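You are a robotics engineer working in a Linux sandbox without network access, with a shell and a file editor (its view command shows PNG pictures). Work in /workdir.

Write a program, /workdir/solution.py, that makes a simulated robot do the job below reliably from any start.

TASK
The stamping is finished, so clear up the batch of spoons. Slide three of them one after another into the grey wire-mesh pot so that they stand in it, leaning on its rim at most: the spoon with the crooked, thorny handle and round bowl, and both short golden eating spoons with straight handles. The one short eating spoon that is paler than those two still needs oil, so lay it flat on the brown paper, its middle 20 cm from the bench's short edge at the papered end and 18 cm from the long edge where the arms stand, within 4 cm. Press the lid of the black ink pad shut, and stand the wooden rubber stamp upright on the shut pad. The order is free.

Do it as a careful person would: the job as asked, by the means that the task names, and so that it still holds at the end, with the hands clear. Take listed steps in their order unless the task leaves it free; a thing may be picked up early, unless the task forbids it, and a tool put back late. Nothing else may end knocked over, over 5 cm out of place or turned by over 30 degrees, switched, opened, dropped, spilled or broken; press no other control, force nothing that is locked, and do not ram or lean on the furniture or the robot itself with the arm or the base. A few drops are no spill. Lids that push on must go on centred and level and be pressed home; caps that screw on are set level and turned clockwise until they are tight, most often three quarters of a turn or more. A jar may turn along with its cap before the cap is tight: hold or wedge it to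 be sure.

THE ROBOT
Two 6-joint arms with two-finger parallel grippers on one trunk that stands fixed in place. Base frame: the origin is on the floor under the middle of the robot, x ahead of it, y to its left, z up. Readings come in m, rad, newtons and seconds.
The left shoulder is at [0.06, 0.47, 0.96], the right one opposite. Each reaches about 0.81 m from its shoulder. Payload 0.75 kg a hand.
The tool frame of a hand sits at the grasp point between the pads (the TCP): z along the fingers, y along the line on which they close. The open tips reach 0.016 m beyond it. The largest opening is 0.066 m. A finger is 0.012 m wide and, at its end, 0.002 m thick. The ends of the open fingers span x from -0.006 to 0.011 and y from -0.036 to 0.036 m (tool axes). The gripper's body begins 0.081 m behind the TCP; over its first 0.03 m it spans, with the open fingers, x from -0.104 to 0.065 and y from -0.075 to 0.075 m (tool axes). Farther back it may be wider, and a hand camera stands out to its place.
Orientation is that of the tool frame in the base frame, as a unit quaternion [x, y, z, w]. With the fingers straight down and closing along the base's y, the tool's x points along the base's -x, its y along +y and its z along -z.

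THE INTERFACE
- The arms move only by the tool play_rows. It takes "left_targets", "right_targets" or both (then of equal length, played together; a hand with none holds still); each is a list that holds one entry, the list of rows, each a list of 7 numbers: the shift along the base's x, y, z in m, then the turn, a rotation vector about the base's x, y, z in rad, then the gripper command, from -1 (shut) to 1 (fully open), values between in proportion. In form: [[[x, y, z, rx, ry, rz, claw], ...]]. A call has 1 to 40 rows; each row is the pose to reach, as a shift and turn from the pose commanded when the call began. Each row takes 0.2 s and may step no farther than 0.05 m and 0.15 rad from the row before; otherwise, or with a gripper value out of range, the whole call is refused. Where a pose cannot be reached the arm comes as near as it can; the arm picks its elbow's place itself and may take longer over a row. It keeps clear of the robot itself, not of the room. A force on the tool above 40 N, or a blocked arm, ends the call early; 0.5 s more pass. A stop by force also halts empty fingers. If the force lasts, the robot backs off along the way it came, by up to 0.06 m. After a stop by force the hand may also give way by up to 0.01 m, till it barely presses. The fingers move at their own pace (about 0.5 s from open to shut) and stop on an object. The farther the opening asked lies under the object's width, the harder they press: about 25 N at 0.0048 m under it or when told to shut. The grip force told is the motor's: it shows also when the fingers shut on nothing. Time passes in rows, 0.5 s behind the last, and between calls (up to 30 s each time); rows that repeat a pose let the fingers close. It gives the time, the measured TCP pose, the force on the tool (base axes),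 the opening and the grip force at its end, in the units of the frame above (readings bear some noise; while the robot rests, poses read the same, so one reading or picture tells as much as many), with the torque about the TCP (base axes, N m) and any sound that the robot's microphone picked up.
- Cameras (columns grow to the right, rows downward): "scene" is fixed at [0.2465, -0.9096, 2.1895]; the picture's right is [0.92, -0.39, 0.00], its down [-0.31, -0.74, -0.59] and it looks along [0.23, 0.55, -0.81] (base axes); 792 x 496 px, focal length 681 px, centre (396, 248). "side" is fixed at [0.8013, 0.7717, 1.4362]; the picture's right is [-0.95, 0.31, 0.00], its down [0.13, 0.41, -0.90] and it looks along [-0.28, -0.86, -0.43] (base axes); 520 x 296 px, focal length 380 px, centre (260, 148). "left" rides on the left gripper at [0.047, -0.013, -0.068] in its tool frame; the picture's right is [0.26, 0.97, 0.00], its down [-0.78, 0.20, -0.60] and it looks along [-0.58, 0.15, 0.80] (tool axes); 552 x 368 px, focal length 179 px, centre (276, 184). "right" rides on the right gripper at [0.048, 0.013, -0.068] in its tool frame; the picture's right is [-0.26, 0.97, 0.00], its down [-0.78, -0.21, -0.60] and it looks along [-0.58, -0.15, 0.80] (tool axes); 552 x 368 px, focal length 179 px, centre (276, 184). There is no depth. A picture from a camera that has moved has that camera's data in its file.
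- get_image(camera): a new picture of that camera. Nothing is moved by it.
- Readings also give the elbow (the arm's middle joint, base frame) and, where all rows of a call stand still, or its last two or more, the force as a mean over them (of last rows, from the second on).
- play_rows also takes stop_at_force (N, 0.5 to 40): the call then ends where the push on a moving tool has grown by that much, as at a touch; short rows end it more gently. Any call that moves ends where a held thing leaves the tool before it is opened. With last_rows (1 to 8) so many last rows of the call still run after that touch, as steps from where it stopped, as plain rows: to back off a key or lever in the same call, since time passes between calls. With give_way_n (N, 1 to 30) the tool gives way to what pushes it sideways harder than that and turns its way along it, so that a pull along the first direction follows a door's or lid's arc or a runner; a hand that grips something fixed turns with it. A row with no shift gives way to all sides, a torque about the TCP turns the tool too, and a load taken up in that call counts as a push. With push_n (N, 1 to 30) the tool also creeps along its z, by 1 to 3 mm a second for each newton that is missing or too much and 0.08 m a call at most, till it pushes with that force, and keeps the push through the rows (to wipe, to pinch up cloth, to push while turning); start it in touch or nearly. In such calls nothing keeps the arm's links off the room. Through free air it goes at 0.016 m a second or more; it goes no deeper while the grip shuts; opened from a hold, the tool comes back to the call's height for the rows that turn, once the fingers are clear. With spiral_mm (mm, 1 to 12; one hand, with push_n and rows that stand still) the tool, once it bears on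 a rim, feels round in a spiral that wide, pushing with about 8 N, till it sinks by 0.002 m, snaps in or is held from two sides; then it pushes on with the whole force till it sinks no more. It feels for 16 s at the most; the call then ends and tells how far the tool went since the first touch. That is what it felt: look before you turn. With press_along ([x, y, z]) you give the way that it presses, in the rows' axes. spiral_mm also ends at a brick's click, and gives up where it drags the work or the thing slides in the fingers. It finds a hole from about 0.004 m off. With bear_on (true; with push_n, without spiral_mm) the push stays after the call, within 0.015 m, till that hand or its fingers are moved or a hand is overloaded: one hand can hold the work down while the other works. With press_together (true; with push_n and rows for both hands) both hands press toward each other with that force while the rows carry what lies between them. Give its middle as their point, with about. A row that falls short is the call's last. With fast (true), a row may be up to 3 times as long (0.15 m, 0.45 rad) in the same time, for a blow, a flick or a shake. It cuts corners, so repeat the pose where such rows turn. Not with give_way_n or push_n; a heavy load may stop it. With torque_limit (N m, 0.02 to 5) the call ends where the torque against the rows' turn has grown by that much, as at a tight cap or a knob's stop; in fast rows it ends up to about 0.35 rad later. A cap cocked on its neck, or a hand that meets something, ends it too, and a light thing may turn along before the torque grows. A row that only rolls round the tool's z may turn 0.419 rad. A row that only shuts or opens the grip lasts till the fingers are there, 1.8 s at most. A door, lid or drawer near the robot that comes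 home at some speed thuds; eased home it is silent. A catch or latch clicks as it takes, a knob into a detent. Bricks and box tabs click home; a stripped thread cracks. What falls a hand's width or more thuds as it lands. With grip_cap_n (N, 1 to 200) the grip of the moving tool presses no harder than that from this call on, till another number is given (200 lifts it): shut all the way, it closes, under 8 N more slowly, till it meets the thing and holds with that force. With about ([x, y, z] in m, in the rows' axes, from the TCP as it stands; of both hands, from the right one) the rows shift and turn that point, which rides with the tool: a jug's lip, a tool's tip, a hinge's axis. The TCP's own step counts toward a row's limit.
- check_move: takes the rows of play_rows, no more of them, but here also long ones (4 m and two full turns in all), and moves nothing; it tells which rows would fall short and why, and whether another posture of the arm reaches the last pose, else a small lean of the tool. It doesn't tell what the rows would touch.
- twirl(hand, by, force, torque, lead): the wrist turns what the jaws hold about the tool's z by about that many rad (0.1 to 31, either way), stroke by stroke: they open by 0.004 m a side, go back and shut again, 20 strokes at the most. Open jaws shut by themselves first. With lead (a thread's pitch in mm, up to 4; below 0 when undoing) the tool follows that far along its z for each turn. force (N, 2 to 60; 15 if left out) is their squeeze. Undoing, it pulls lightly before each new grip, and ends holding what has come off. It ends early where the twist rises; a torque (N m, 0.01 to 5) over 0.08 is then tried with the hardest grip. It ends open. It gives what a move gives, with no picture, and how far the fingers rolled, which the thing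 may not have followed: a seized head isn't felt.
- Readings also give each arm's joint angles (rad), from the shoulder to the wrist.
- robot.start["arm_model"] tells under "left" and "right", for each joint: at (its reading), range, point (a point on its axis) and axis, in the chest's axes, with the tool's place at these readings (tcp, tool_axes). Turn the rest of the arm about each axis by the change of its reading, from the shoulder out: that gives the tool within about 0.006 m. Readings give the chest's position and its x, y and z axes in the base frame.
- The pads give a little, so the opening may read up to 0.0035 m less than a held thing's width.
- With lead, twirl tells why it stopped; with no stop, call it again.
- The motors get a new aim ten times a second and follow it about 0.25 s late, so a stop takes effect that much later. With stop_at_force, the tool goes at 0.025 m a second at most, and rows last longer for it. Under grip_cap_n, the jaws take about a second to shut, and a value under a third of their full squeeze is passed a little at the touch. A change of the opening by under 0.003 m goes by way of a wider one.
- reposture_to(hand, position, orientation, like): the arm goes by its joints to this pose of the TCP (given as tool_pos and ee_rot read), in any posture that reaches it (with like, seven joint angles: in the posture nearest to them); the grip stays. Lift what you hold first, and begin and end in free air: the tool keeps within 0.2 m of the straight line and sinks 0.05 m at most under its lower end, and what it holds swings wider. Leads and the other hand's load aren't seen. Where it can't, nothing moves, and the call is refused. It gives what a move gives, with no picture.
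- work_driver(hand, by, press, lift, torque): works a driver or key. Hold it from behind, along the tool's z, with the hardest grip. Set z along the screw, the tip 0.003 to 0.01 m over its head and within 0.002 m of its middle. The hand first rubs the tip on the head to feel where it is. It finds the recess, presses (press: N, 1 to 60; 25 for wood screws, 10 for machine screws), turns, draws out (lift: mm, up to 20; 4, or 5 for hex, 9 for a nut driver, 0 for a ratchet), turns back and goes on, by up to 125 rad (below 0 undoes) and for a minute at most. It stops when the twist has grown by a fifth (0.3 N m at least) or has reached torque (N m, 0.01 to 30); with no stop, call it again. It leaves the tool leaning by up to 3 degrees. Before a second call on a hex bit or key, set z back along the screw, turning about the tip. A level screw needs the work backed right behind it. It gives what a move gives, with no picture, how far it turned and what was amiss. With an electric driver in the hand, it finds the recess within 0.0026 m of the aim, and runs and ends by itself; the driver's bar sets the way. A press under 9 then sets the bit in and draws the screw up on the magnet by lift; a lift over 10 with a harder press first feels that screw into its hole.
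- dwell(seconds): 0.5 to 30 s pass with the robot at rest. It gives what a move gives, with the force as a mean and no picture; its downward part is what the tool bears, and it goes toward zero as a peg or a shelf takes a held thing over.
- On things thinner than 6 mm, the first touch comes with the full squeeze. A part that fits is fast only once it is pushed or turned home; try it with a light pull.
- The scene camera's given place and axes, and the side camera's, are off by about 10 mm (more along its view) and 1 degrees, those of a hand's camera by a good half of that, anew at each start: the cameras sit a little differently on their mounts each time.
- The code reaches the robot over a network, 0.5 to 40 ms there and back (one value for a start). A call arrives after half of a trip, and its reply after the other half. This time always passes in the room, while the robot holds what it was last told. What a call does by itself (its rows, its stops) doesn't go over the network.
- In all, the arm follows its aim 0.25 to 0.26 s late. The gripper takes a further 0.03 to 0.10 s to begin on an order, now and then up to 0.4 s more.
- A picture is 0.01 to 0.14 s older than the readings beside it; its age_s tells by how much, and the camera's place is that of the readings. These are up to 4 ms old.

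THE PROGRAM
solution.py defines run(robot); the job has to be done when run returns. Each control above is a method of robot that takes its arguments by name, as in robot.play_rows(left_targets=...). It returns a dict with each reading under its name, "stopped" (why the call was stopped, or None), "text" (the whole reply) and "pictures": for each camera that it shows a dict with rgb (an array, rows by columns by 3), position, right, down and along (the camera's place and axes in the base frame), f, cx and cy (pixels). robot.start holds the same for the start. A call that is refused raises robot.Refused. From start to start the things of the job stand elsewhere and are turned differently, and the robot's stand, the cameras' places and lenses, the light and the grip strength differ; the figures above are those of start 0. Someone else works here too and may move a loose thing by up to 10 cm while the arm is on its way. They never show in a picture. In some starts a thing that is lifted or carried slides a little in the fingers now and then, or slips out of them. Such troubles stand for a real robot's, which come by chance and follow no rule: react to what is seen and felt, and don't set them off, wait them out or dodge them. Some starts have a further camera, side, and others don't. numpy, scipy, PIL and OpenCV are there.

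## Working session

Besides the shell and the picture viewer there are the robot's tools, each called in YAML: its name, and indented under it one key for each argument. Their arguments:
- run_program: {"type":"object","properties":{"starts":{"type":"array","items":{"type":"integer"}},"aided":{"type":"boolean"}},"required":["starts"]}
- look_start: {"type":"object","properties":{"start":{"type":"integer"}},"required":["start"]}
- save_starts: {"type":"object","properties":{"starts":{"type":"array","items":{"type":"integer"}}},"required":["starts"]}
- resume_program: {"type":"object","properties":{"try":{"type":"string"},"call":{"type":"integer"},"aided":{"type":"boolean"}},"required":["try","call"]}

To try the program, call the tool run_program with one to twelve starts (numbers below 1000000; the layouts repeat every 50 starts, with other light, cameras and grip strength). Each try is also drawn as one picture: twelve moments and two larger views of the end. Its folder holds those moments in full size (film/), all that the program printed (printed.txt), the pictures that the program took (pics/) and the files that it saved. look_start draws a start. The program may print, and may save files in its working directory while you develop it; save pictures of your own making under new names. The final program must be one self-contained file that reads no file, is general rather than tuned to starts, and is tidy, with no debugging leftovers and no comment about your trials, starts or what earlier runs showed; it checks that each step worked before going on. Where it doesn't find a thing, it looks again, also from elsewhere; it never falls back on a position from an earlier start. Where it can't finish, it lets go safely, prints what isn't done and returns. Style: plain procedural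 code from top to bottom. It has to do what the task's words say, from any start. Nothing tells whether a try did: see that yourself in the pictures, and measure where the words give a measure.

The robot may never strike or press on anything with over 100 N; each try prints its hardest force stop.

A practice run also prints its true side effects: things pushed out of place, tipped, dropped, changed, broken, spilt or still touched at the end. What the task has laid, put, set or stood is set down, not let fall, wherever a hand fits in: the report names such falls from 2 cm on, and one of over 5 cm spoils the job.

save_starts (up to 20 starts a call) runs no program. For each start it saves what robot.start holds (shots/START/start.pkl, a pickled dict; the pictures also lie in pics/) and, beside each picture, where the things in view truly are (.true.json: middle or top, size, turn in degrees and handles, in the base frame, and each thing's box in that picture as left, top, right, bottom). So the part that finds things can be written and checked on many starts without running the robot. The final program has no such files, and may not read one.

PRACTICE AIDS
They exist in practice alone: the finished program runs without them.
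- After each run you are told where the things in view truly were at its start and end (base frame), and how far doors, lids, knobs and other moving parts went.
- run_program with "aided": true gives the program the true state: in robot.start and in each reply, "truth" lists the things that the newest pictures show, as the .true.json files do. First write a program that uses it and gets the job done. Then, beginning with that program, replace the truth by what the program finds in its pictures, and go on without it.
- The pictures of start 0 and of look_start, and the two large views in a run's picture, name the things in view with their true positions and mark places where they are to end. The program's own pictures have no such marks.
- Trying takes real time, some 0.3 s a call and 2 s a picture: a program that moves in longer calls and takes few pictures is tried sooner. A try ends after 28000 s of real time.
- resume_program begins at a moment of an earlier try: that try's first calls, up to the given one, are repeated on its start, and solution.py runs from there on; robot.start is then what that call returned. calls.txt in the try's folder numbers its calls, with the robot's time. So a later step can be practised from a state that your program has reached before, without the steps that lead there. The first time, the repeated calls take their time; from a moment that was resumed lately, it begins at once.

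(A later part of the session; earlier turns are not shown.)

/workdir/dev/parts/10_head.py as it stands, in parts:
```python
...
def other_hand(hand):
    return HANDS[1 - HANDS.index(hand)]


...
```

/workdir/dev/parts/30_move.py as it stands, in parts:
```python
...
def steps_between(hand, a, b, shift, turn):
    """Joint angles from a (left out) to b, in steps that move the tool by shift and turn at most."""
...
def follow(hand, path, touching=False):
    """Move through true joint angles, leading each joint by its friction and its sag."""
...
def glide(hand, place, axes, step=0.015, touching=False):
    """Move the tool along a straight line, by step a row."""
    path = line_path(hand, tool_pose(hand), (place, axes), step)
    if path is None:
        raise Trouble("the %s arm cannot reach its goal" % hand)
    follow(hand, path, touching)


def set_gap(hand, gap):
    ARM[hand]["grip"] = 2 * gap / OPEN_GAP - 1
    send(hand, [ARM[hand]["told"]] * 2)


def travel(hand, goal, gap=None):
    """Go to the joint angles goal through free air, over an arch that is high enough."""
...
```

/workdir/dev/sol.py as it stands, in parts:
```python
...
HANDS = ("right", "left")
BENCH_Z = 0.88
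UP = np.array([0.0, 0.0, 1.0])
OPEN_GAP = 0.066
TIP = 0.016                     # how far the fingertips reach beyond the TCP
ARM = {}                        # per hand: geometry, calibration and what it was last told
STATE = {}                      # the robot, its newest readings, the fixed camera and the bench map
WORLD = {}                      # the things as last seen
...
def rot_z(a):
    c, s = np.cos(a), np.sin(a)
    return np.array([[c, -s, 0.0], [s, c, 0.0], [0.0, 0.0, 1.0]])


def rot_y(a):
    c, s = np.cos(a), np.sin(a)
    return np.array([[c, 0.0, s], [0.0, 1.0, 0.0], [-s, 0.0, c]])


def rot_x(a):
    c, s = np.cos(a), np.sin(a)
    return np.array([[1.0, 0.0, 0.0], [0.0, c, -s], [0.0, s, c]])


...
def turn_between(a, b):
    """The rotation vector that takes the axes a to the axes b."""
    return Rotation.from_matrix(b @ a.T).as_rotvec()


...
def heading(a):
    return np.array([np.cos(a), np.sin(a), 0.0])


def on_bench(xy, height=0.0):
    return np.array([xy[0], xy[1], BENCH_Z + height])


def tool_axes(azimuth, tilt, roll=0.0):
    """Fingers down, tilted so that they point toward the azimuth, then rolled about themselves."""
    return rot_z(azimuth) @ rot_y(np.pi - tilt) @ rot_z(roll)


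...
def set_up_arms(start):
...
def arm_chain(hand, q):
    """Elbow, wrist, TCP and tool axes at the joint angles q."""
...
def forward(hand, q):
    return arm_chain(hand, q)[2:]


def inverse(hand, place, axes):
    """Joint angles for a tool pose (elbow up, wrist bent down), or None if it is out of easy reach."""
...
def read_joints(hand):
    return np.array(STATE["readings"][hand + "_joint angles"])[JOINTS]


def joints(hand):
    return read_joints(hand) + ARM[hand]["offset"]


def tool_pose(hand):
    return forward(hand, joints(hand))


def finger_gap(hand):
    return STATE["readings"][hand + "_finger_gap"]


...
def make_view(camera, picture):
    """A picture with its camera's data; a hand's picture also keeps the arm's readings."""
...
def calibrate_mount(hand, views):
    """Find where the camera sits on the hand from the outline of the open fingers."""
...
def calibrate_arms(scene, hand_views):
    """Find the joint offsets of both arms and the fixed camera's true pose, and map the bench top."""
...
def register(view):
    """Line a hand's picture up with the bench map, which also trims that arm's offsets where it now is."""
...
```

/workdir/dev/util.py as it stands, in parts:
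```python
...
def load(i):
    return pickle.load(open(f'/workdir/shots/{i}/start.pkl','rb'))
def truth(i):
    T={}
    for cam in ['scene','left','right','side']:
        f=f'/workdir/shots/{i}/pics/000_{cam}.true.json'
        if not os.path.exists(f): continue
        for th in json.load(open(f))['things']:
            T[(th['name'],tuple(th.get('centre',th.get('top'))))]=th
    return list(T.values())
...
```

View /tmp/a.png

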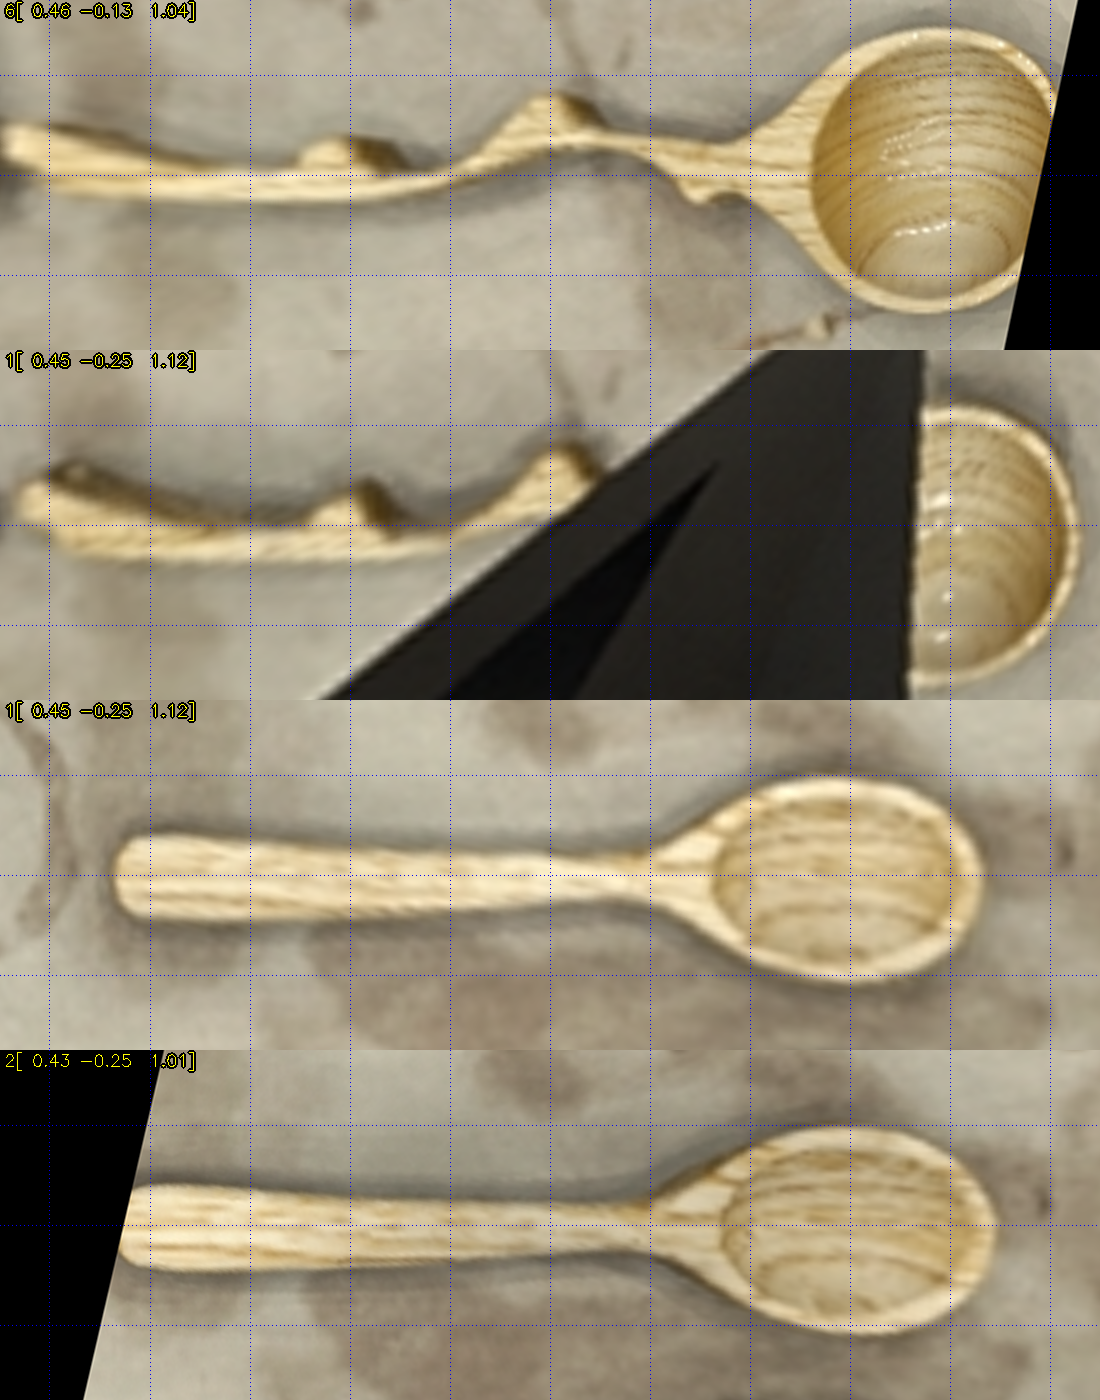

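```bash
cd /workdir/dev; cat > parts/25_shapes.py <<'EOF'
# ---------------------------------------------------------------- shapes

# A thing is a dict with its kind, place and axes. The origin is on its underside, and x points to a spoon's
# bowl, to the ink pad's hinge and along the stamp's block. Spoon outlines are rows of x, lower y, upper y in mm.
OUTLINE = {
    "eating spoon": np.array([
        (-86, -3, 3), (-83, -7, 7), (-77, -8.5, 8.5), (-60, -8.2, 8.2), (-40, -7, 7), (0, -5, 5), (18, -4.5, 4.5),
        (24, -7, 7), (31, -12, 12), (40, -17, 17), (50, -19.7, 19.7), (60, -20, 20), (70, -18, 18),
        (78, -13.5, 13.5), (83, -8, 8), (86, -2, 2)]) / 1000,
    "thorn spoon": np.array([
        (-104, 3, 8), (-95, -2, 9), (-80, -4, 6), (-66, -5, 3), (-49, -5, 2), (-41, -5, 7), (-33, -4, 7),
        (-26, -4, 2), (-17, -2, 3), (-7, 2, 10), (2, 5, 15), (8, 5, 13), (14, 4, 9), (23, 1, 7), (31, -5, 7),
        (39, -4, 6), (46, -10, 10), (56, -20, 20), (66, -25, 25), (77, -27, 27), (88, -25, 25), (97, -18, 18),
        (102, -10, 10), (104, -3, 3)]) / 1000,
}
SPOON_MIDDLE = {"eating spoon": 0.007, "thorn spoon": 0.009}      # height of the spoon's long axis
POT_RADIUS, POT_HEIGHT, POT_FLOOR = 0.039, 0.097, 0.004
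PAD_HALF = np.array([0.034, 0.053])
PAD_HEIGHT, SHUT_HEIGHT = 0.014, 0.017
HINGE = np.array([0.037, 0.0, 0.009])
LID_LENGTH = 0.072
STAMP_BALL, BALL_RADIUS = 0.062, 0.016
BOTTLE_RADIUS, BOTTLE_SHOULDER, BOTTLE_TOP = 0.045, 0.14, 0.21


def carried(thing, points):
    """Points, or spheres with their radius last, from a thing's own frame into the base frame."""
    points = np.array(points, float)
    points[..., :3] = thing["place"] + points[..., :3] @ thing["axes"].T
    return points


def ring(radius, z, count):
    angle = np.arange(count) * 2 * np.pi / count
    return np.c_[radius * np.cos(angle), radius * np.sin(angle), np.full(count, z)]


def spheres(points, radius):
    return np.c_[np.reshape(points, (-1, 3)), np.full(np.size(points) // 3, radius)]


def spoon_edges(kind, x):
    table = OUTLINE[kind]
    return np.interp(x, table[:, 0], table[:, 1]), np.interp(x, table[:, 0], table[:, 2])


def spoon_spheres(kind):
    balls = []
    for x in np.arange(OUTLINE[kind][0, 0] + 0.005, OUTLINE[kind][-1, 0], 0.01):
        low, high = spoon_edges(kind, x)
        radius = min((high - low) / 2, 0.008)
        for y in np.linspace(low + radius, high - radius, int((high - low) / 0.018) + 1 + (high - low > 0.018)):
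            balls.append((x, y, SPOON_MIDDLE[kind], radius))
    return np.array(balls)


def lid_point(angle, along, across=0.0, above=0.0):
    """A point of the lid in the pad's frame: along from the hinge, above its middle plane on the outer side."""
    return HINGE + rot_y(angle) @ np.array([-along, across, above + 0.003])


def lid_spheres(angle):
    return spheres([lid_point(angle, a, b) for a in (0.012, 0.028, 0.044, 0.056, 0.067)
                    for b in np.linspace(-0.05, 0.05, 11)], 0.005)


SPHERES = {
    "eating spoon": spoon_spheres("eating spoon"),
    "thorn spoon": spoon_spheres("thorn spoon"),
    "pot": np.vstack([spheres(ring(POT_RADIUS, POT_HEIGHT - 0.001, 40), 0.002)]
                     + [spheres(ring(POT_RADIUS, z, 20), 0.002) for z in np.arange(0.01, 0.09, 0.015)]),
    "pad": spheres(list(itertools.product((-0.027, -0.009, 0.009, 0.027), np.linspace(-0.046, 0.046, 7), [0.008])), 0.009),
    "stamp": np.array([(0, 0, STAMP_BALL, BALL_RADIUS), (0, 0, 0.035, 0.012), (-0.02, 0, 0.01, 0.015),
                       (0, 0, 0.01, 0.015), (0.02, 0, 0.01, 0.015)]),
    "bottle": np.vstack([spheres([(0, 0, z) for z in np.arange(0.02, 0.13, 0.025)], BOTTLE_RADIUS + 0.003),
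                         spheres([(0, 0, 0.165)] + [(x, 0, 0.195) for x in np.arange(-0.02, 0.1, 0.02)], 0.022)]),
}


def spheres_of(thing):
    own = SPHERES[thing["kind"]]
    return carried(thing, np.vstack([own, lid_spheres(thing["lid"])]) if thing["kind"] == "pad" else own)


def thing_spheres(*left_out):
    """The spheres of all that stands on the bench."""
    held = [ARM[hand]["held"]["thing"] for hand in HANDS if ARM[hand]["held"]]
    return np.vstack([spheres_of(thing) for thing in WORLD.values()
                      if not any(thing is other for other in (*left_out, *held))])


# The gripper in its tool frame, in mm. A finger's y counts from the face of its pad.
FINGER = np.array([(3.5, 2, 11, 5), (3, 3.5, 3, 6.5), (-2, 6, -8, 7), (8, 6, -8, 7), (-6, 9, -20, 8.5), (9, 9, -20, 8.5),
                   (-10, 11, -35, 10.5), (11, 11, -35, 10.5), (-14, 12, -52, 13), (14, 12, -52, 13)]) / 1000
BODY = np.array([(0, -58, -84, 23), (0, -32, -84, 25), (0, 0, -92, 34), (0, 32, -84, 25), (0, 58, -84, 23),
                 (46, -10, -82, 18), (46, 10, -82, 18), (-20, 0, -115, 33), (-68, 0, -113, 30), (-95, 0, -113, 30),
                 (0, 0, -150, 38), (0, 0, -190, 40), (0, 0, -225, 38)]) / 1000


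def gripper_spheres(place, axes, gap):
    finger = FINGER + (0, gap / 2, 0, 0)
    return carried({"place": place, "axes": axes}, np.vstack([finger, finger * (1, -1, 1, 1), BODY]))


def arm_spheres(hand, q, gap):
    """The fingers, then the gripper's body and the forearm."""
    elbow, wrist, place, axes = arm_chain(hand, q)
    return np.vstack([gripper_spheres(place, axes, gap), spheres(np.linspace(wrist, elbow, 7)[1:], 0.045)])


def in_hand(held, place, axes):
    """The held thing as it lies when the tool has this pose."""
    return dict(held["thing"], place=place + axes @ held["place"], axes=axes @ held["axes"])


def hold_of(thing, place, axes):
    return {"thing": thing, "place": axes.T @ (thing["place"] - place), "axes": axes.T @ thing["axes"]}


def tool_for(held, place, axes):
    """The tool pose that gives the held thing this pose."""
    tool = axes @ held["axes"].T
    return place - tool @ held["place"], tool


def room_between(these, those):
    return (cdist(these[:, :3], those[:, :3]) - these[:, 3:] - those[:, 3]).min()


def height_of(balls):
    return (balls[:, 2] - balls[:, 3]).min() - BENCH_Z


def travel_room(hand, q, gap, obstacles):
    """How far the arm and its load are from the things and from the low clutter on the bench."""
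    balls = arm_spheres(hand, q, gap)
    if ARM[hand]["held"]:
        balls = np.vstack([balls, spheres_of(in_hand(ARM[hand]["held"], *forward(hand, q)))])
    return min(room_between(balls, obstacles), 0.4 * (height_of(balls) - 0.015))


EOF
cat > parts/50_plan.py <<'EOF'
# ---------------------------------------------------------------- planning

UNFIT = -1.0                    # the worth of a pose that cannot be reached
SPOON_GAP = 0.034               # the opening with which a spoon is approached
LETTING_GAP = 0.022             # and the one with which it is let go
HOVER = 0.06


def best_of(worth, low, high, tries):
    """Search a box at random, then ever nearer to the best finds; gives the best worth and its point."""
    random = np.random.default_rng(0)
    low, high = np.array(low, float), np.array(high, float)
    found = [(worth(x), x) for x in random.uniform(low, high, (tries, len(low)))]
    for spread in (0.15, 0.08, 0.04, 0.02):
        found = sorted(found, key=lambda find: -find[0])[:8]
        for _, x in found[:]:
            near = np.clip(x + random.normal(0, spread, (tries // 60, len(low))) * (high - low), low, high)
            found += [(worth(y), y) for y in near]
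    return max(found, key=lambda find: find[0])


def merit(room, enough=0.02):
    """Room to spare counts in full up to about enough, and hardly beyond."""
    return enough * np.tanh(room / enough) if room > 0 else 2 * room


def room_along(hand, poses, gap, obstacles):
    """The least room of the arm over tool poses that it passes in one go; UNFIT if it cannot."""
    path = []
    for place, axes in poses:
        path.append(inverse(hand, place, axes))
        if path[-1] is None or abs(path[-1] - path[0]).max() > 1.2:
            return UNFIT
    balls = np.array([arm_spheres(hand, q, gap) for q in path])
    body = balls[:, 2 * len(FINGER):].reshape(-1, 4)
    return min(room_between(balls.reshape(-1, 4), obstacles), 0.4 * height_of(body))


def raised(pose, height):
    return pose[0] + height * UP, pose[1]


# Where a spoon can be held: x and y in its frame and the direction of its handle there.
NECK = {"eating spoon": (0.008, 0.0, 0.0), "thorn spoon": (0.02, 0.005, -0.2)}


def spoon_grasp(spoon, flip, pitch, lean):
    """A tool pose at the spoon's neck with the fingertips at the bench; pitch points them toward the handle's end."""
    x, y, direction = NECK[spoon["kind"]]
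    along = spoon["axes"] @ heading(direction)
    axes = rot_z(np.arctan2(along[1], along[0])) @ rot_x(lean) @ rot_y(np.pi + pitch) @ rot_z(np.pi * (flip > 0))
    place = carried(spoon, (x, y, SPOON_MIDDLE[spoon["kind"]])) - axes @ (0.0035, 0, 0.009)
    tips = place + np.array(list(itertools.product((-0.001, 0.0085), (-0.006, 0.006), [TIP]))) @ axes.T
    return place - (tips[:, 2].min() - BENCH_Z) * UP, axes


def grasp_worth(hand, grasp, gap, obstacles):
    return merit(room_along(hand, [raised(grasp, h) for h in (0, 0.025, HOVER)], gap, obstacles))


def spoon_in_pot(kind, azimuth, lean, spin, back, aside):
    """A spoon's pose with its handle's end on the pot's floor, leaning toward the azimuth."""
    axes = rot_z(azimuth) @ rot_y(lean - np.pi / 2) @ rot_x(spin)
    foot = WORLD["pot"]["place"] + rot_z(azimuth) @ (-back, aside, POT_FLOOR + 0.004)
    end = OUTLINE[kind][0]
    return foot - axes @ (end[0], end[1:].mean(), SPOON_MIDDLE[kind]), axes


def way_into_pot(held, azimuth, lean, spin, back, aside):
    """Tool poses from above the pot, with the spoon more upright, down to where it is let go."""
    kind = held["thing"]["kind"]
    way = []
    for share in (1.0, 0.75, 0.5, 0.25, 0.0):
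        place, axes = spoon_in_pot(kind, azimuth, lean - 0.1 * share, spin, back * (1 - share), aside * (1 - share / 2))
        way.append(tool_for(held, place + share * (POT_HEIGHT + 0.02) * UP, axes))
    return way


def backed_off(pose):
    return pose[0] - 0.04 * pose[1][:, 2] + 0.015 * UP, pose[1]


POT_CHOICES = [-np.pi, 0.2, -1.3, 0.01, -0.018], [np.pi, 0.5, 1.3, 0.026, 0.018]


def pot_worth(hand, held, choice, obstacles):
    way = way_into_pot(held, *choice)
    room = room_along(hand, way + [backed_off(way[-1])], LETTING_GAP, obstacles)
    if room == UNFIT:
        return UNFIT
    spoon = np.array([spheres_of(in_hand(held, *pose)) for pose in way])
    entering = room_between(spoon[:3].reshape(-1, 4), obstacles)
    inside = room_between(spoon[3:].reshape(-1, 4), obstacles)
    return merit(room) + merit(entering) + 0.5 * merit(inside, 0.006) + 0.01 * choice[1]


GRASP_CHOICES = [-1, -0.5, -0.45], [1, 0.75, 0.45]


def plan_spoon(spoon, end_worth, end_choices):
    """The hand and grasp that suit both picking a spoon up and what is then done with it."""
    obstacles = thing_spheres(spoon)
    plans = []
    for hand in HANDS:
        def worth(x):
            grasp = spoon_grasp(spoon, *x[:3])
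            first = grasp_worth(hand, grasp, SPOON_GAP, obstacles)
            if first < -0.02:
                return 2 * UNFIT + first
            return 1.5 * first - 0.06 * x[2] ** 2 - 0.01 * x[1] ** 2 + end_worth(hand, hold_of(spoon, *grasp), x[3:], obstacles)

        value, x = best_of(worth, GRASP_CHOICES[0] + end_choices[0], GRASP_CHOICES[1] + end_choices[1], 2400)
        plans.append((value, hand, x))
    return max(plans, key=lambda plan: plan[0])


EOF
cat > aid.py <<'EOF'


# ---- dev only: the world from the truth
def truth_axes(t):
    return rot_z(np.radians(t.get("yaw") or 0))


def world_from_truth(T):
    W = {}
    n = 0
    for t in T:
        name = t["name"]
        if "centre" not in t: continue
        c = np.array(t["centre"], float)
        if "spoon" in name:
            kind = "thorn spoon" if "thorn" in name else "eating spoon"
            key = "thorn spoon" if "thorn" in name else "pale spoon" if "sanded" in name else "golden spoon %d" % (n := n + 1)
            W[key] = {"kind": kind, "place": on_bench(c), "axes": truth_axes(t), "true": t}
        if name == "brush pot": W["pot"] = {"kind": "pot", "place": on_bench(c), "axes": np.eye(3)}
        if name == "rubber stamp": W["stamp"] = {"kind": "stamp", "place": np.r_[c[:2], t["foot_top_z"][0]], "axes": truth_axes(t)}
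        if name == "oil pump": W["bottle"] = {"kind": "bottle", "place": on_bench(c), "axes": np.eye(3)}
        if name == "ink pad":
            W["pad"] = {"kind": "pad", "place": on_bench(c), "axes": rot_z(np.radians(t["yaw"] + 90)), "lid": 1.75}
    for t in T:
        if t["name"] == "ink pad lid" and "pad" in W:
            W["pad"]["lid"] = np.radians(t["now"])
            if (np.array(t["pivot"]) - W["pad"]["place"]) @ W["pad"]["axes"][:, 0] < 0: W["pad"]["axes"] = W["pad"]["axes"] @ rot_z(np.pi)
    return W
EOF
cat > build.sh <<'EOF'
#!/bin/bash
cd /workdir/dev; cat parts/[0-9]*.py > ../solution.py; cat ../solution.py aid.py > sol.py
for f in "$@"; do cat $f >> ../solution.py; done
EOF
./build.sh; cat > t_plan.py <<'EOF'
from util import *
import sol as S, time, sys
for s in map(int,sys.argv[1:]):
    st=load(s); S.STATE['readings']=st; S.set_up_arms(st)
    S.WORLD.clear(); S.WORLD.update(S.world_from_truth(truth(s)))
    for k in('thorn spoon','golden spoon 1','golden spoon 2'):
        if k not in S.WORLD: print('missing',k); continue
        t0=time.time(); sp=S.WORLD[k]
        v,h,x=S.plan_spoon(sp,S.pot_worth,S.POT_CHOICES)
        g=S.spoon_grasp(sp,*x[:3]); ob=S.thing_spheres(sp); held=S.hold_of(sp,*g); way=S.way_into_pot(held,*x[3:])
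        B=np.array([S.spheres_of(S.in_hand(held,*p)) for p in way])
        print(s,k[:6],h[0],'%.3f'%v,np.degrees(x[1:6]).round(),(x[6:]*1000).round(),'flip',int(x[0]>0),'rooms',np.round(1000*np.array([S.room_along(h,[g],S.SPOON_GAP,ob),S.room_along(h,way,S.LETTING_GAP,ob),S.room_between(B[:3].reshape(-1,4),ob),S.room_between(B[3:].reshape(-1,4),ob)])),'%.1fs'%(time.time()-t0))
        sp['place'],sp['axes']=S.spoon_in_pot(sp['kind'],x[3],0.6,0,0.03,x[7])
EOF
python t_plan.py 0 3 6 9 20 2
```

```text
0 thorn  r 0.066 [ 11.  -1. 154.  16. -24.] [12.  3.] flip 1 rooms [29. 24. 27. 16.] 10.2s
0 golden l 0.034 [  0. -10. -57.  29. -23.] [12. 18.] flip 0 rooms [27.  2.  5. -2.] 13.4s
0 golden r 0.036 [  7.  -2. 159.  24. -52.] [14. 18.] flip 1 rooms [27. -2.  8.  3.] 13.0s
3 thorn  r 0.059 [ 18. -15.  72.  13. -10.] [21. -0.] flip 0 rooms [22. 33. 23. 13.] 6.8s
3 golden l -0.006 [ 24. -24. -24.  15.  22.] [ 14. -10.] flip 0 rooms [-3.  6.  7.  1.] 7.5s
3 golden r 0.031 [  7.  -1. -15.  13.  24.] [25.  8.] flip 0 rooms [26. -1.  6. -1.] 7.6s
6 thorn  r 0.058 [ 22. -16.  11.  16.  -1.] [13.  1.] flip 1 rooms [22. 26. 27. 19.] 6.0s
6 golden l 0.029 [ -10.   -7. -117.   17.    9.] [ 13. -18.] flip 1 rooms [28. -5. 10.  7.] 6.6s
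6 golden r 0.026 [  6.   8. -26.  14.   5.] [11. 14.] flip 0 rooms [22. -0.  5. -4.] 8.9s
9 thorn  l 0.058 [ 24. -16.  19.  12.   4.] [10.  3.] flip 1 rooms [21. 30. 29. 23.] 6.7s
9 golden l 0.042 [ 19. -10.   4.  20.  30.] [25. 11.] flip 0 rooms [24.  7.  9.  3.] 12.3s
9 golden r 0.038 [ 25.  -6.  44.  16. -19.] [ 23. -15.] flip 1 rooms [22.  5.  6.  4.] 19.1s
20 thorn  r 0.059 [ 21. -15.  40.  14.  14.] [21.  1.] flip 1 rooms [22. 30. 24. 14.] 6.9s
20 golden l 0.024 [-15. -19.  50.  17.  -4.] [21. 18.] flip 0 rooms [22. -4. 12.  3.] 9.6s
20 golden r 0.034 [  4.  -4. -47.  28.  50.] [ 15. -18.] flip 0 rooms [28.  1. 11. -7.] 10.0s
2 thorn  r 0.067 [ 10.  -2. 140.  17. -15.] [11.  4.] flip 1 rooms [29. 24. 28. 14.] 10.3s
2 golden l 0.028 [ -12.   11. -123.   24.   -8.] [26. 18.] flip 1 rooms [25. -5. 11.  0.] 10.7s
2 golden r 0.023 [ 16.   5.  32.  13. -22.] [25. -3.] flip 1 rooms [23. -3.  3.  1.] 13.0s
```

```bash
cd /workdir/dev; python - <<'EOF'
from util import *
L=np.array([np.r_[load(i)['left_tool_pos'],load(i)['right_tool_pos']] for i in range(50)]); print(L.min(0),L.max(0))
EOF
cat > parts/35_survey.py <<'EOF'
# ---------------------------------------------------------------- surveying

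# Where each hand looks from, seen from its shoulder: bearing toward the middle, distance, height over the bench,
# and the tool's tilt (its direction from the bearing, its size) and roll.
SURVEY = [(0.95, 0.36, 0.28, 0.0, -0.1, 0.0), (0.85, 0.53, 0.28, 0.3, 0.5, -2.5), (0.3, 0.52, 0.28, -0.4, 0.45, 1.0),
          (0.15, 0.27, 0.3, 1.5, 0.25, -1.7)]
REST = (0.5, 0.2, 0.28, 0.0, 0.0, 0.0)


def outlook(hand, bearing, distance, height, direction, tilt, roll):
    mirror = ARM[hand]["mirror"]
    place = on_bench(ARM[hand]["shoulder"] + distance * heading(mirror * bearing), height)
    return inverse(hand, place, tool_axes(mirror * (bearing + direction), tilt, mirror * roll), 0.0)


def take(camera):
    STATE["readings"] = STATE["robot"].get_image(camera=camera)
    return make_view(camera, STATE["readings"]["pictures"][camera])


def first_survey():
    """Look the bench over from well above it and calibrate the arms and cameras on these pictures."""
    views = []
    for hand in HANDS:
        own = []
        for spot in SURVEY:
            follow(hand, steps_between(hand, joints(hand), outlook(hand, *spot), 0.04, 0.125))
            own.append(take(hand))
        follow(hand, steps_between(hand, joints(hand), outlook(hand, *REST), 0.04, 0.125))
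        calibrate_mount(hand, own)
        views += own
    return calibrate_arms(take("scene"), views)


EOF
./build.sh; python - <<'EOF'
from util import *
import sol as S
st=load(0); S.STATE['readings']=st; S.set_up_arms(st)
for h in S.HANDS:
    for sp in S.SURVEY+[S.REST]:
        q=S.outlook(h,*sp); 
        if q is None: print(h,sp,None); continue
        p,a=S.forward(h,q); print(h,q.round(2),'cam',(p+a@[.047,0,-.068]).round(2),'along',(a@[-.58,.15*(1 if h=='left' else -1),.8]).round(2),'low',S.height_of(S.arm_spheres(h,q,.066)).round(3))
EOF
```

```text
[ 0.2594  0.0854  1.0697  0.2562 -0.7327  1.0549] [ 0.3711  0.2762  1.1385  0.3985 -0.6056  1.1119]
right [ 0.95  0.14  1.05 -0.    2.05 -0.  ] cam [ 0.25 -0.21  1.23] along [ 0.41  0.32 -0.85] low 0.264
right [ 0.79  0.37  0.81  0.17  1.5  -2.84] cam [ 0.44 -0.08  1.24] along [-0.4   0.24 -0.88] low 0.257
right [ 0.38  0.39  0.76 -0.2   1.59  1.43] cam [ 0.51 -0.27  1.21] along [ 0.46 -0.62 -0.64] low 0.251
right [-0.03 -0.23  1.43  0.27  1.95  3.  ] cam [ 0.37 -0.44  1.25] along [-0.61  0.22 -0.76] low 0.276
right [ 0.5  -0.46  1.68  0.    1.93 -0.  ] cam [ 0.19 -0.4   1.23] along [ 0.58  0.15 -0.8 ] low 0.264
left [ 0.95  0.14  1.05 -0.    2.05  0.  ] cam [0.25 0.21 1.23] along [ 0.41 -0.32 -0.85] low 0.264
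left [ 0.79  0.37  0.81  0.17  1.5  -2.84] cam [0.44 0.08 1.24] along [-0.4  -0.24 -0.88] low 0.257
left [ 0.38  0.39  0.76 -0.2   1.59  1.43] cam [0.51 0.27 1.21] along [ 0.46  0.62 -0.64] low 0.251
left [-0.03 -0.23  1.43  0.27  1.95  3.  ] cam [0.37 0.44 1.25] along [-0.61 -0.22 -0.76] low 0.276
left [ 0.5  -0.46  1.68  0.    1.93 -0.  ] cam [0.19 0.4  1.23] along [ 0.58 -0.15 -0.8 ] low 0.264
```

```bash
cd /workdir/dev; cat > parts/35_survey.py <<'EOF'
# ---------------------------------------------------------------- surveying

# Joint angles, alike for the two mirrored arms, from which a hand sees the bench from 0.25 m above it or more.
SURVEY = np.array([(0.95, 0.14, 1.05, 0.0, 2.05, 0.0), (0.8, 0.42, 0.7, 0.25, 1.45, -2.6),
                   (0.3, 0.35, 0.8, -0.25, 1.7, -1.3), (0.15, -0.22, 1.4, 0.2, 2.05, 0.2)])
REST = np.array([0.5, -0.46, 1.68, 0.0, 1.93, 0.0])


def take(camera):
    STATE["readings"] = STATE["robot"].get_image(camera=camera)
    return make_view(camera, STATE["readings"]["pictures"][camera])


def first_survey():
    """Look the bench over from well above it and calibrate the arms and cameras on these pictures."""
    views = []
    for hand in HANDS:
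        own = []
        for q in SURVEY:
            follow(hand, steps_between(hand, joints(hand), q, 0.04, 0.125))
            own.append(take(hand))
        follow(hand, steps_between(hand, joints(hand), REST, 0.04, 0.125))
        calibrate_mount(hand, own)
        views += own
    return calibrate_arms(take("scene"), views)


EOF
./build.sh; python - <<'EOF'
from util import *
import sol as S
st=load(0); S.STATE['readings']=st; S.set_up_arms(st)
for h in S.HANDS:
    for q in [*S.SURVEY,S.REST]:
        p,a=S.forward(h,q); print(h,q.round(2),'cam',(p+a@[.047,0,-.068]).round(2),'along',(a@[-.58,.15*(1 if h=='left' else -1),.8]).round(2),'low',S.height_of(S.arm_spheres(h,q,.066)).round(3))
for s in range(50):
    st=load(s); S.STATE['readings']=st; S.set_up_arms(st); W=S.world_from_truth(truth(s)); S.WORLD.clear(); S.WORLD.update(W)
    ob=S.thing_spheres()
    print(round(min(S.room_between(S.arm_spheres(h,q,.066),ob) for h in S.HANDS for q in S.steps_between(h,S.joints(h),S.SURVEY[0],.02,.1)),2),end=' ')
EOF
cat > phys1.py <<'EOF'


# ---- dev: physics test with truth
import pickle
LOG = []
TRUTH = {}
_take = take


def take(camera, tag=""):
    v = _take(camera)
    T = STATE["readings"].get("truth")
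    LOG.append({"view": v, "tag": tag, "truth": T, "time": STATE["readings"]["time_s"], "offset": ARM[camera]["offset"].copy() if camera in HANDS else None,
                "joints": {h: read_joints(h) for h in HANDS}, "gaps": {h: finger_gap(h) for h in HANDS}})
    return v


def show(tag, names):
    for t in LOG[-1]["truth"]:
        if any(n in t["name"] for n in names) and "centre" in t:
            print("   ", tag, t["name"], t["centre"], t.get("yaw"), t.get("tilt"), t.get("foot_top_z"), t.get("now", ""))


def err(hand, pose):
    p, a = tool_pose(hand)
    return np.round((p - pose[0]) * 1000, 1), np.degrees(turn_between(pose[1], a)).round(1)


def run(robot):
    STATE["robot"], STATE["readings"] = robot, robot.start
    set_up_arms(robot.start)
    try:
        first_survey()
        T = {}
        for l in LOG:
            for t in l["truth"]: T[t["name"], tuple(t.get("centre", t.get("top")))] = t
        WORLD.update(world_from_truth(list(T.values())))
        for key in ("thorn spoon", "golden spoon 1", "golden spoon 2"):
            spoon = WORLD[key]
            value, hand, x = plan_spoon(spoon, pot_worth, POT_CHOICES)
            print(key, hand, round(value, 3), x.round(3))
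            grasp = spoon_grasp(spoon, *x[:3])
            travel(hand, inverse(hand, *raised(grasp, HOVER)), SPOON_GAP)
            print("  hover", *err(hand, raised(grasp, HOVER)))
            register(take(hand, "hover " + key))
            glide(hand, *raised(grasp, 0.015))
            print("  low", *err(hand, raised(grasp, 0.015)))
            glide(hand, *raised(grasp, -0.001), step=0.006, touching=True)
            print("  down", *err(hand, grasp))
            set_gap(hand, 0)
            print("  gap", finger_gap(hand), *err(hand, grasp))
            held = ARM[hand]["held"] = hold_of(spoon, *tool_pose(hand))
            glide(hand, *raised(grasp, HOVER))
            take(hand, "lifted " + key)
            way = way_into_pot(held, *x[3:])
            travel(hand, inverse(hand, *way[0], 0))
            glide(hand, *way[0])
            print("  over", *err(hand, way[0]), "gap", finger_gap(hand))
            for c in (hand, other_hand(hand), "scene"): take(c, "over " + key)
            now = in_hand(held, *tool_pose(hand))
            print("   believed", carried(now, (0, 0, 0.007)).round(4), now["axes"][:, 0].round(3)); show("over", ["spoon"])
            path = [inverse(hand, *pose, 0) for pose in way]
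            follow(hand, [q for a, b in zip(path, path[1:]) for q in steps_between(hand, a, b, 0.012, 0.05)], True)
            print("  in", *err(hand, way[-1]))
            spoon.update(in_hand(held, *tool_pose(hand))); ARM[hand]["held"] = None
            set_gap(hand, LETTING_GAP)
            glide(hand, *backed_off(way[-1]))
            spoon["place"], spoon["axes"] = spoon_in_pot(spoon["kind"], x[3], 0.6, 0, 0.03, x[7])
            travel(hand, REST, OPEN_GAP)
            for c in (hand, "scene"): take(c, "after " + key)
            show("after", ["spoon", "pot"])
    except Trouble as e:
        print("TROUBLE", e)
    pickle.dump((LOG, ARM, {k: v for k, v in STATE.items() if k not in ("robot", "readings")}), open("log.pkl", "wb"))
EOF
./build.sh aid.py phys1.py
```

```text
right [0.95 0.14 1.05 0.   2.05 0.  ] cam [ 0.25 -0.21  1.23] along [ 0.41  0.32 -0.85] low 0.266
right [ 0.8   0.42  0.7   0.25  1.45 -2.6 ] cam [ 0.44 -0.07  1.25] along [-0.43  0.45 -0.78] low 0.269
right [ 0.3   0.35  0.8  -0.25  1.7  -1.3 ] cam [ 0.51 -0.41  1.23] along [ 0.45  0.45 -0.77] low 0.251
right [ 0.15 -0.22  1.4   0.2   2.05  0.2 ] cam [ 0.26 -0.41  1.26] along [ 0.48  0.01 -0.87] low 0.283
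right [ 0.5  -0.46  1.68  0.    1.93  0.  ] cam [ 0.2  -0.4   1.23] along [ 0.57  0.14 -0.8 ] low 0.263
left [0.95 0.14 1.05 0.   2.05 0.  ] cam [0.25 0.21 1.23] along [ 0.41 -0.32 -0.85] low 0.266
left [ 0.8   0.42  0.7   0.25  1.45 -2.6 ] cam [0.44 0.07 1.25] along [-0.43 -0.45 -0.78] low 0.269
left [ 0.3   0.35  0.8  -0.25  1.7  -1.3 ] cam [0.51 0.41 1.23] along [ 0.45 -0.45 -0.77] low 0.251
left [ 0.15 -0.22  1.4   0.2   2.05  0.2 ] cam [0.26 0.41 1.26] along [ 0.48 -0.01 -0.87] low 0.283
left [ 0.5  -0.46  1.68  0.    1.93  0.  ] cam [0.2  0.4  1.23] along [ 0.57 -0.14 -0.8 ] low 0.263
0.12 0.13 0.13 0.11 0.15 0.16 0.17 0.17 0.16 0.16 0.16 0.18 0.11 0.13 0.17 0.11 0.11 0.18 0.19 0.12 0.18 0.12 0.15 0.13 0.11 0.16 0.15 0.16 0.21 0.19 0.15 0.16 0.15 0.11 0.13 0.11 0.15 0.16 0.11 0.17 0.14 0.16 0.2 0.12 0.2 0.13 0.12 0.13 0.18 0.19 
```

run_program:
  starts: [0]
  aided: true

```text
start 0: the program crashed; ended at 4 s after 2 calls; force stops 0; side effects: none; picture: runs/009_start0/film.png
truly, at the start (base frame, m): round thorn spoon middle [0.581, -0.17, 0.889], turned 162.0 degrees; brush pot top [0.386, -0.062, 0.884], turned -34.0 degrees; finished eating spoon middle [0.472, 0.055, 0.886], turned 10.0 degrees; finished eating spoon middle [0.49, -0.26, 0.886], turned 0.0 degrees; sanded eating spoon middle [0.49, -0.32, 0.886], turned 0.0 degrees; papered oiling area top [0.73, -0.12, 0.88], turned 90.0 degrees; ink pad lid middle [0.463, 0.223, 0.924], turned to 100.5 degrees (shut 0.0, open 180.0); rubber stamp middle [0.311, 0.065, 0.919], turned 55.0 degrees; ink pad middle [0.419, 0.201, 0.887], turned -64.0 degrees; brush pot middle [0.386, -0.062, 0.929], turned -34.0 degrees; oil pump middle [0.475, 0.4, 1.074], slid to -0.0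 (shut 0.0, open 0.013)
truly, at the end (base frame, m): round thorn spoon middle [0.581, -0.17, 0.889], turned 162.0 degrees; brush pot top [0.386, -0.062, 0.884], turned -34.0 degrees; finished eating spoon middle [0.472, 0.055, 0.886], turned 10.0 degrees; finished eating spoon middle [0.49, -0.26, 0.886], turned 0.0 degrees; sanded eating spoon middle [0.49, -0.32, 0.886], turned 0.0 degrees; papered oiling area top [0.73, -0.12, 0.88], turned 90.0 degrees; ink pad lid middle [0.463, 0.223, 0.924], turned to 100.5 degrees (shut 0.0, open 180.0); rubber stamp middle [0.311, 0.065, 0.919], turned 55.0 degrees; ink pad middle [0.419, 0.201, 0.887], turned -64.0 degrees; brush pot middle [0.386, -0.062, 0.929], turned -34.0 degrees; oil pump middle [0.475, 0.4, 1.074], slid to -0.0 (shut 0.0, open 0.013)
truly, parts that move: ink pad lid turns from 0 (shut) to 180 (open) degrees: 100.5 at the start, 100.5 to 100.5 on the way, 100.5 at the end; oil pump slides from 0 (shut) to 13 (open) mm: -0 at the start, -0 to -0 on the way, -0 at the end
Traceback (most recent call last):
  File "solution.py", line 830, in run
    first_survey()
    ~~~~~~~~~~~~^^
  File "solution.py", line 647, in first_survey
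    own.append(take(hand))
               ~~~~^^^^^^
  File "solution.py", line 808, in take
    v = _take(camera)
  File "solution.py", line 637, in take
    return make_view(camera, STATE["readings"]["pictures"][camera])
  File "solution.py", line 184, in make_view
    view["joints"], view["gap"] = read_joints(camera), finger_gap(camera)
                                  ~~~~~~~~~~~^^^^^^^^
  File "solution.py", line 156, in read_joints
    return np.array(STATE["readings"][hand + "_joint angles"])[JOINTS]
                    ~~~~~~~~~~~~~~~~~^^^^^^^^^^^^^^^^^^^^^^^^
KeyError: 'right_joint angles'
```

```bash
cd /workdir/dev; python - <<'EOF'
s=open('parts/35_survey.py').read()
s=s.replace('''    STATE["readings"] = STATE["robot"].get_image(camera=camera)
    return make_view(camera, STATE["readings"]["pictures"][camera])''','''    return make_view(camera, STATE["robot"].get_image(camera=camera)["pictures"][camera])''')
open('parts/35_survey.py','w').write(s)
s=open('phys1.py').read()
s=s.replace('''    v = _take(camera)
    T = STATE["readings"].get("truth")''','''    r = STATE["robot"].get_image(camera=camera)
    v = make_view(camera, r["pictures"][camera])
    T = r.get("truth")''')
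open('phys1.py','w').write(s)
EOF
./build.sh aid.py phys1.py
```

```text
(no output)
```

run_program:
  starts: [0]
  aided: true

```text
start 0: the program ran to its end; ended at 163 s after 85 calls; force stops 0; side effects: none; picture: runs/010_start0/film.png
truly, at the start (base frame, m): round thorn spoon middle [0.581, -0.17, 0.889], turned 162.0 degrees; brush pot top [0.386, -0.062, 0.884], turned -34.0 degrees; finished eating spoon middle [0.472, 0.055, 0.886], turned 10.0 degrees; finished eating spoon middle [0.49, -0.26, 0.886], turned 0.0 degrees; sanded eating spoon middle [0.49, -0.32, 0.886], turned 0.0 degrees; papered oiling area top [0.73, -0.12, 0.88], turned 90.0 degrees; ink pad lid middle [0.463, 0.223, 0.924], turned to 100.5 degrees (shut 0.0, open 180.0); rubber stamp middle [0.311, 0.065, 0.919], turned 55.0 degrees; ink pad middle [0.419, 0.201, 0.887], turned -64.0 degrees; brush pot middle [0.386, -0.062, 0.929], turned -34.0 degrees; oil pump middle [0.475, 0.4, 1.074], slid to -0.0 (shut 0.0, open 0.013)
truly, at the end (base frame, m): round thorn spoon middle [0.367, -0.068, 0.967], turned 158.0 degrees; brush pot top [0.396, -0.082, 0.884], turned -9.0 degrees; finished eating spoon middle [0.415, -0.082, 0.96], turned -39.0 degrees; finished eating spoon middle [0.38, -0.091, 0.963], turned 154.0 degrees; sanded eating spoon middle [0.496, -0.317, 0.886], turned 3.0 degrees; papered oiling area top [0.73, -0.12, 0.88], turned 90.0 degrees; ink pad lid middle [0.463, 0.223, 0.924], turned to 100.5 degrees (shut 0.0, open 180.0); rubber stamp middle [0.311, 0.065, 0.919], turned 55.0 degrees; ink pad middle [0.419, 0.201, 0.887], turned -64.0 degrees; oil pump middle [0.475, 0.4, 1.074], slid to -0.0 (shut 0.0, open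 0.013); warming plate plug middle [0.365, 0.66, 0.975], turned 90.0 degrees; warming plate cord middle [0.401, 0.612, 0.894]; brush pot middle [0.396, -0.082, 0.929], turned -9.0 degrees; oil warming pan middle [0.605, 0.625, 1.02], turned 90.0 degrees
truly, parts that move: ink pad lid turns from 0 (shut) to 180 (open) degrees: 100.5 at the start, 100.5 to 100.5 on the way, 100.5 at the end; oil pump slides from 0 (shut) to 13 (open) mm: -0 at the start, -0 to -0 on the way, -0 at the end
horn spoon [0.36, -0.046, 0.967] 154.0 93 [0.866, 1.068] 
    after finished eating spoon [0.474, 0.056, 0.886] 10.0 0 [0.88, 0.893] 
    after finished eating spoon [0.493, -0.259, 0.886] 0.0 0 [0.88, 0.893] 
    after sanded eating spoon [0.493, -0.319, 0.886] 0.0 0 [0.88, 0.893] 
    after brush pot [0.388, -0.062, 0.929] -34.0 0 [0.88, 0.978] 
golden spoon 1 left 0.034 [-0.509  0.004 -0.174 -1.001  0.5   -0.405  0.012  0.018]
  hover [ -9.7  -8.  -11.8] [ 1.1 -0.3 -0.3]
  low [ 0.2  1.3 -6.3] [0.4 0.6 0.1]
  down [1.  0.8 6.2] [-0.4 -0.3  0.1]
  gap 0.0198 [ 0.3 -0.4  6.8] [-0.5 -0.4 -0.2]
  over [ 2.1 -2.  -5.9] [ 0.1  0.4 -0.3] gap 0.0196
   believed [ 0.4136 -0.0873  1.0783] [ 0.215 -0.33   0.919]
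    over round thorn spoon [0.361, -0.047, 0.967] 154.0 93 [0.866, 1.068] 
    over finished eating spoon [0.414, -0.083, 1.078] -57.0 70 [0.994, 1.163] 
    over finished eating spoon [0.493, -0.26, 0.886] 0.0 0 [0.88, 0.893] 
    over sanded eating spoon [0.494, -0.32, 0.886] 0.0 0 [0.88, 0.893] 
  in [ 0.7  3.7 17.7] [-1.2 -1.1  0.4]
    after round thorn spoon [0.361, -0.045, 0.967] 154.0 92 [0.866, 1.068] 
    after finished eating spoon [0.404, -0.07, 0.959] -68.0 59 [0.88, 1.038] 
    after finished eating spoon [0.493, -0.26, 0.886] 0.0 0 [0.88, 0.893] 
    after sanded eating spoon [0.494, -0.32, 0.886] 0.0 0 [0.88, 0.893] 
    after brush pot [0.389, -0.06, 0.929] -30.0 0 [0.88, 0.978] 
golden spoon 2 right 0.037 [-0.862 -0.022  0.018  2.705  0.445 -0.849  0.025  0.017]
  hover [-0.3 -3.6 -7.1] [-0.6  0.4 -0.5]
  low [-2.5  0.7 -3.9] [-0.3  0.9 -0.1]
  down [-0.   1.2  5.6] [ 0.3 -0.4 -0.1]
  gap 0.0196 [ 1.5 -2.5  5. ] [ 0.  -0.5 -0.3]
  over [-0.5  0.3  3.6] [ 0.5 -0.7  0.5] gap 0.0198
   believed [ 0.3556 -0.0572  1.0896] [-0.319  0.132  0.939]
    over round thorn spoon [0.362, -0.045, 0.967] 155.0 92 [0.866, 1.068] 
    over finished eating spoon [0.405, -0.069, 0.959] -68.0 59 [0.88, 1.038] 
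    over finished eating spoon [0.36, -0.055, 1.09] 155.0 75 [1.003, 1.177] 
    over sanded eating spoon [0.496, -0.317, 0.886] 3.0 0 [0.88, 0.893] 
  in [ 1.1  1.1 16. ] [ 2.3 -0.4 -0.9]
    after round thorn spoon [0.367, -0.068, 0.967] 158.0 90 [0.867, 1.068] 
    after finished eating spoon [0.415, -0.082, 0.96] -39.0 60 [0.88, 1.04] 
    after finished eating spoon [0.38, -0.091, 0.963] 154.0 64 [0.88, 1.045] 
    after sanded eating spoon [0.496, -0.317, 0.886] 3.0 0 [0.88, 0.893] 
    after brush pot [0.396, -0.082, 0.929] -9.0 0 [0.88, 0.978]
```

```bash
cd /workdir; head -22 runs/010_start0/printed.txt
```

```text
thorn spoon right 0.066 [ 0.304  0.186 -0.017  2.683  0.282 -0.42   0.012  0.003]
  hover [ -1.7   1.  -13.3] [-1.1  1.2  0.2]
  low [-2.2 -0.2 -7.4] [-0.5  1.  -0.1]
  down [0.3 0.8 5.6] [ 0.1 -0.2  0.1]
  gap 0.0094 [ 1.9 -2.   5.2] [ 0.2 -0.6 -0.1]
  over [ 0.9  1.5 -0.3] [ 0.1 -0.3 -0.2] gap 0.0088
   believed [ 0.3724 -0.0484  1.1071] [-0.168  0.079  0.983]
    over round thorn spoon [0.374, -0.05, 1.101] 168.0 80 [0.994, 1.208] 
    over finished eating spoon [0.474, 0.056, 0.886] 10.0 0 [0.88, 0.893] 
    over finished eating spoon [0.493, -0.259, 0.886] 0.0 0 [0.88, 0.893] 
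    over sanded eating spoon [0.493, -0.319, 0.886] 0.0 0 [0.88, 0.893] 
  in [-3.5 -0.6  3.8] [ 0.5 -0.5  0.1]
    after round thorn spoon [0.36, -0.046, 0.967] 154.0 93 [0.866, 1.068] 
    after finished eating spoon [0.474, 0.056, 0.886] 10.0 0 [0.88, 0.893] 
    after finished eating spoon [0.493, -0.259, 0.886] 0.0 0 [0.88, 0.893] 
    after sanded eating spoon [0.493, -0.319, 0.886] 0.0 0 [0.88, 0.893] 
    after brush pot [0.388, -0.062, 0.929] -34.0 0 [0.88, 0.978] 
golden spoon 1 left 0.034 [-0.509  0.004 -0.174 -1.001  0.5   -0.405  0.012  0.018]
  hover [ -9.7  -8.  -11.8] [ 1.1 -0.3 -0.3]
  low [ 0.2  1.3 -6.3] [0.4 0.6 0.1]
  down [1.  0.8 6.2] [-0.4 -0.3  0.1]
  gap 0.0198 [ 0.3 -0.4  6.8] [-0.5 -0.4 -0.2]
```

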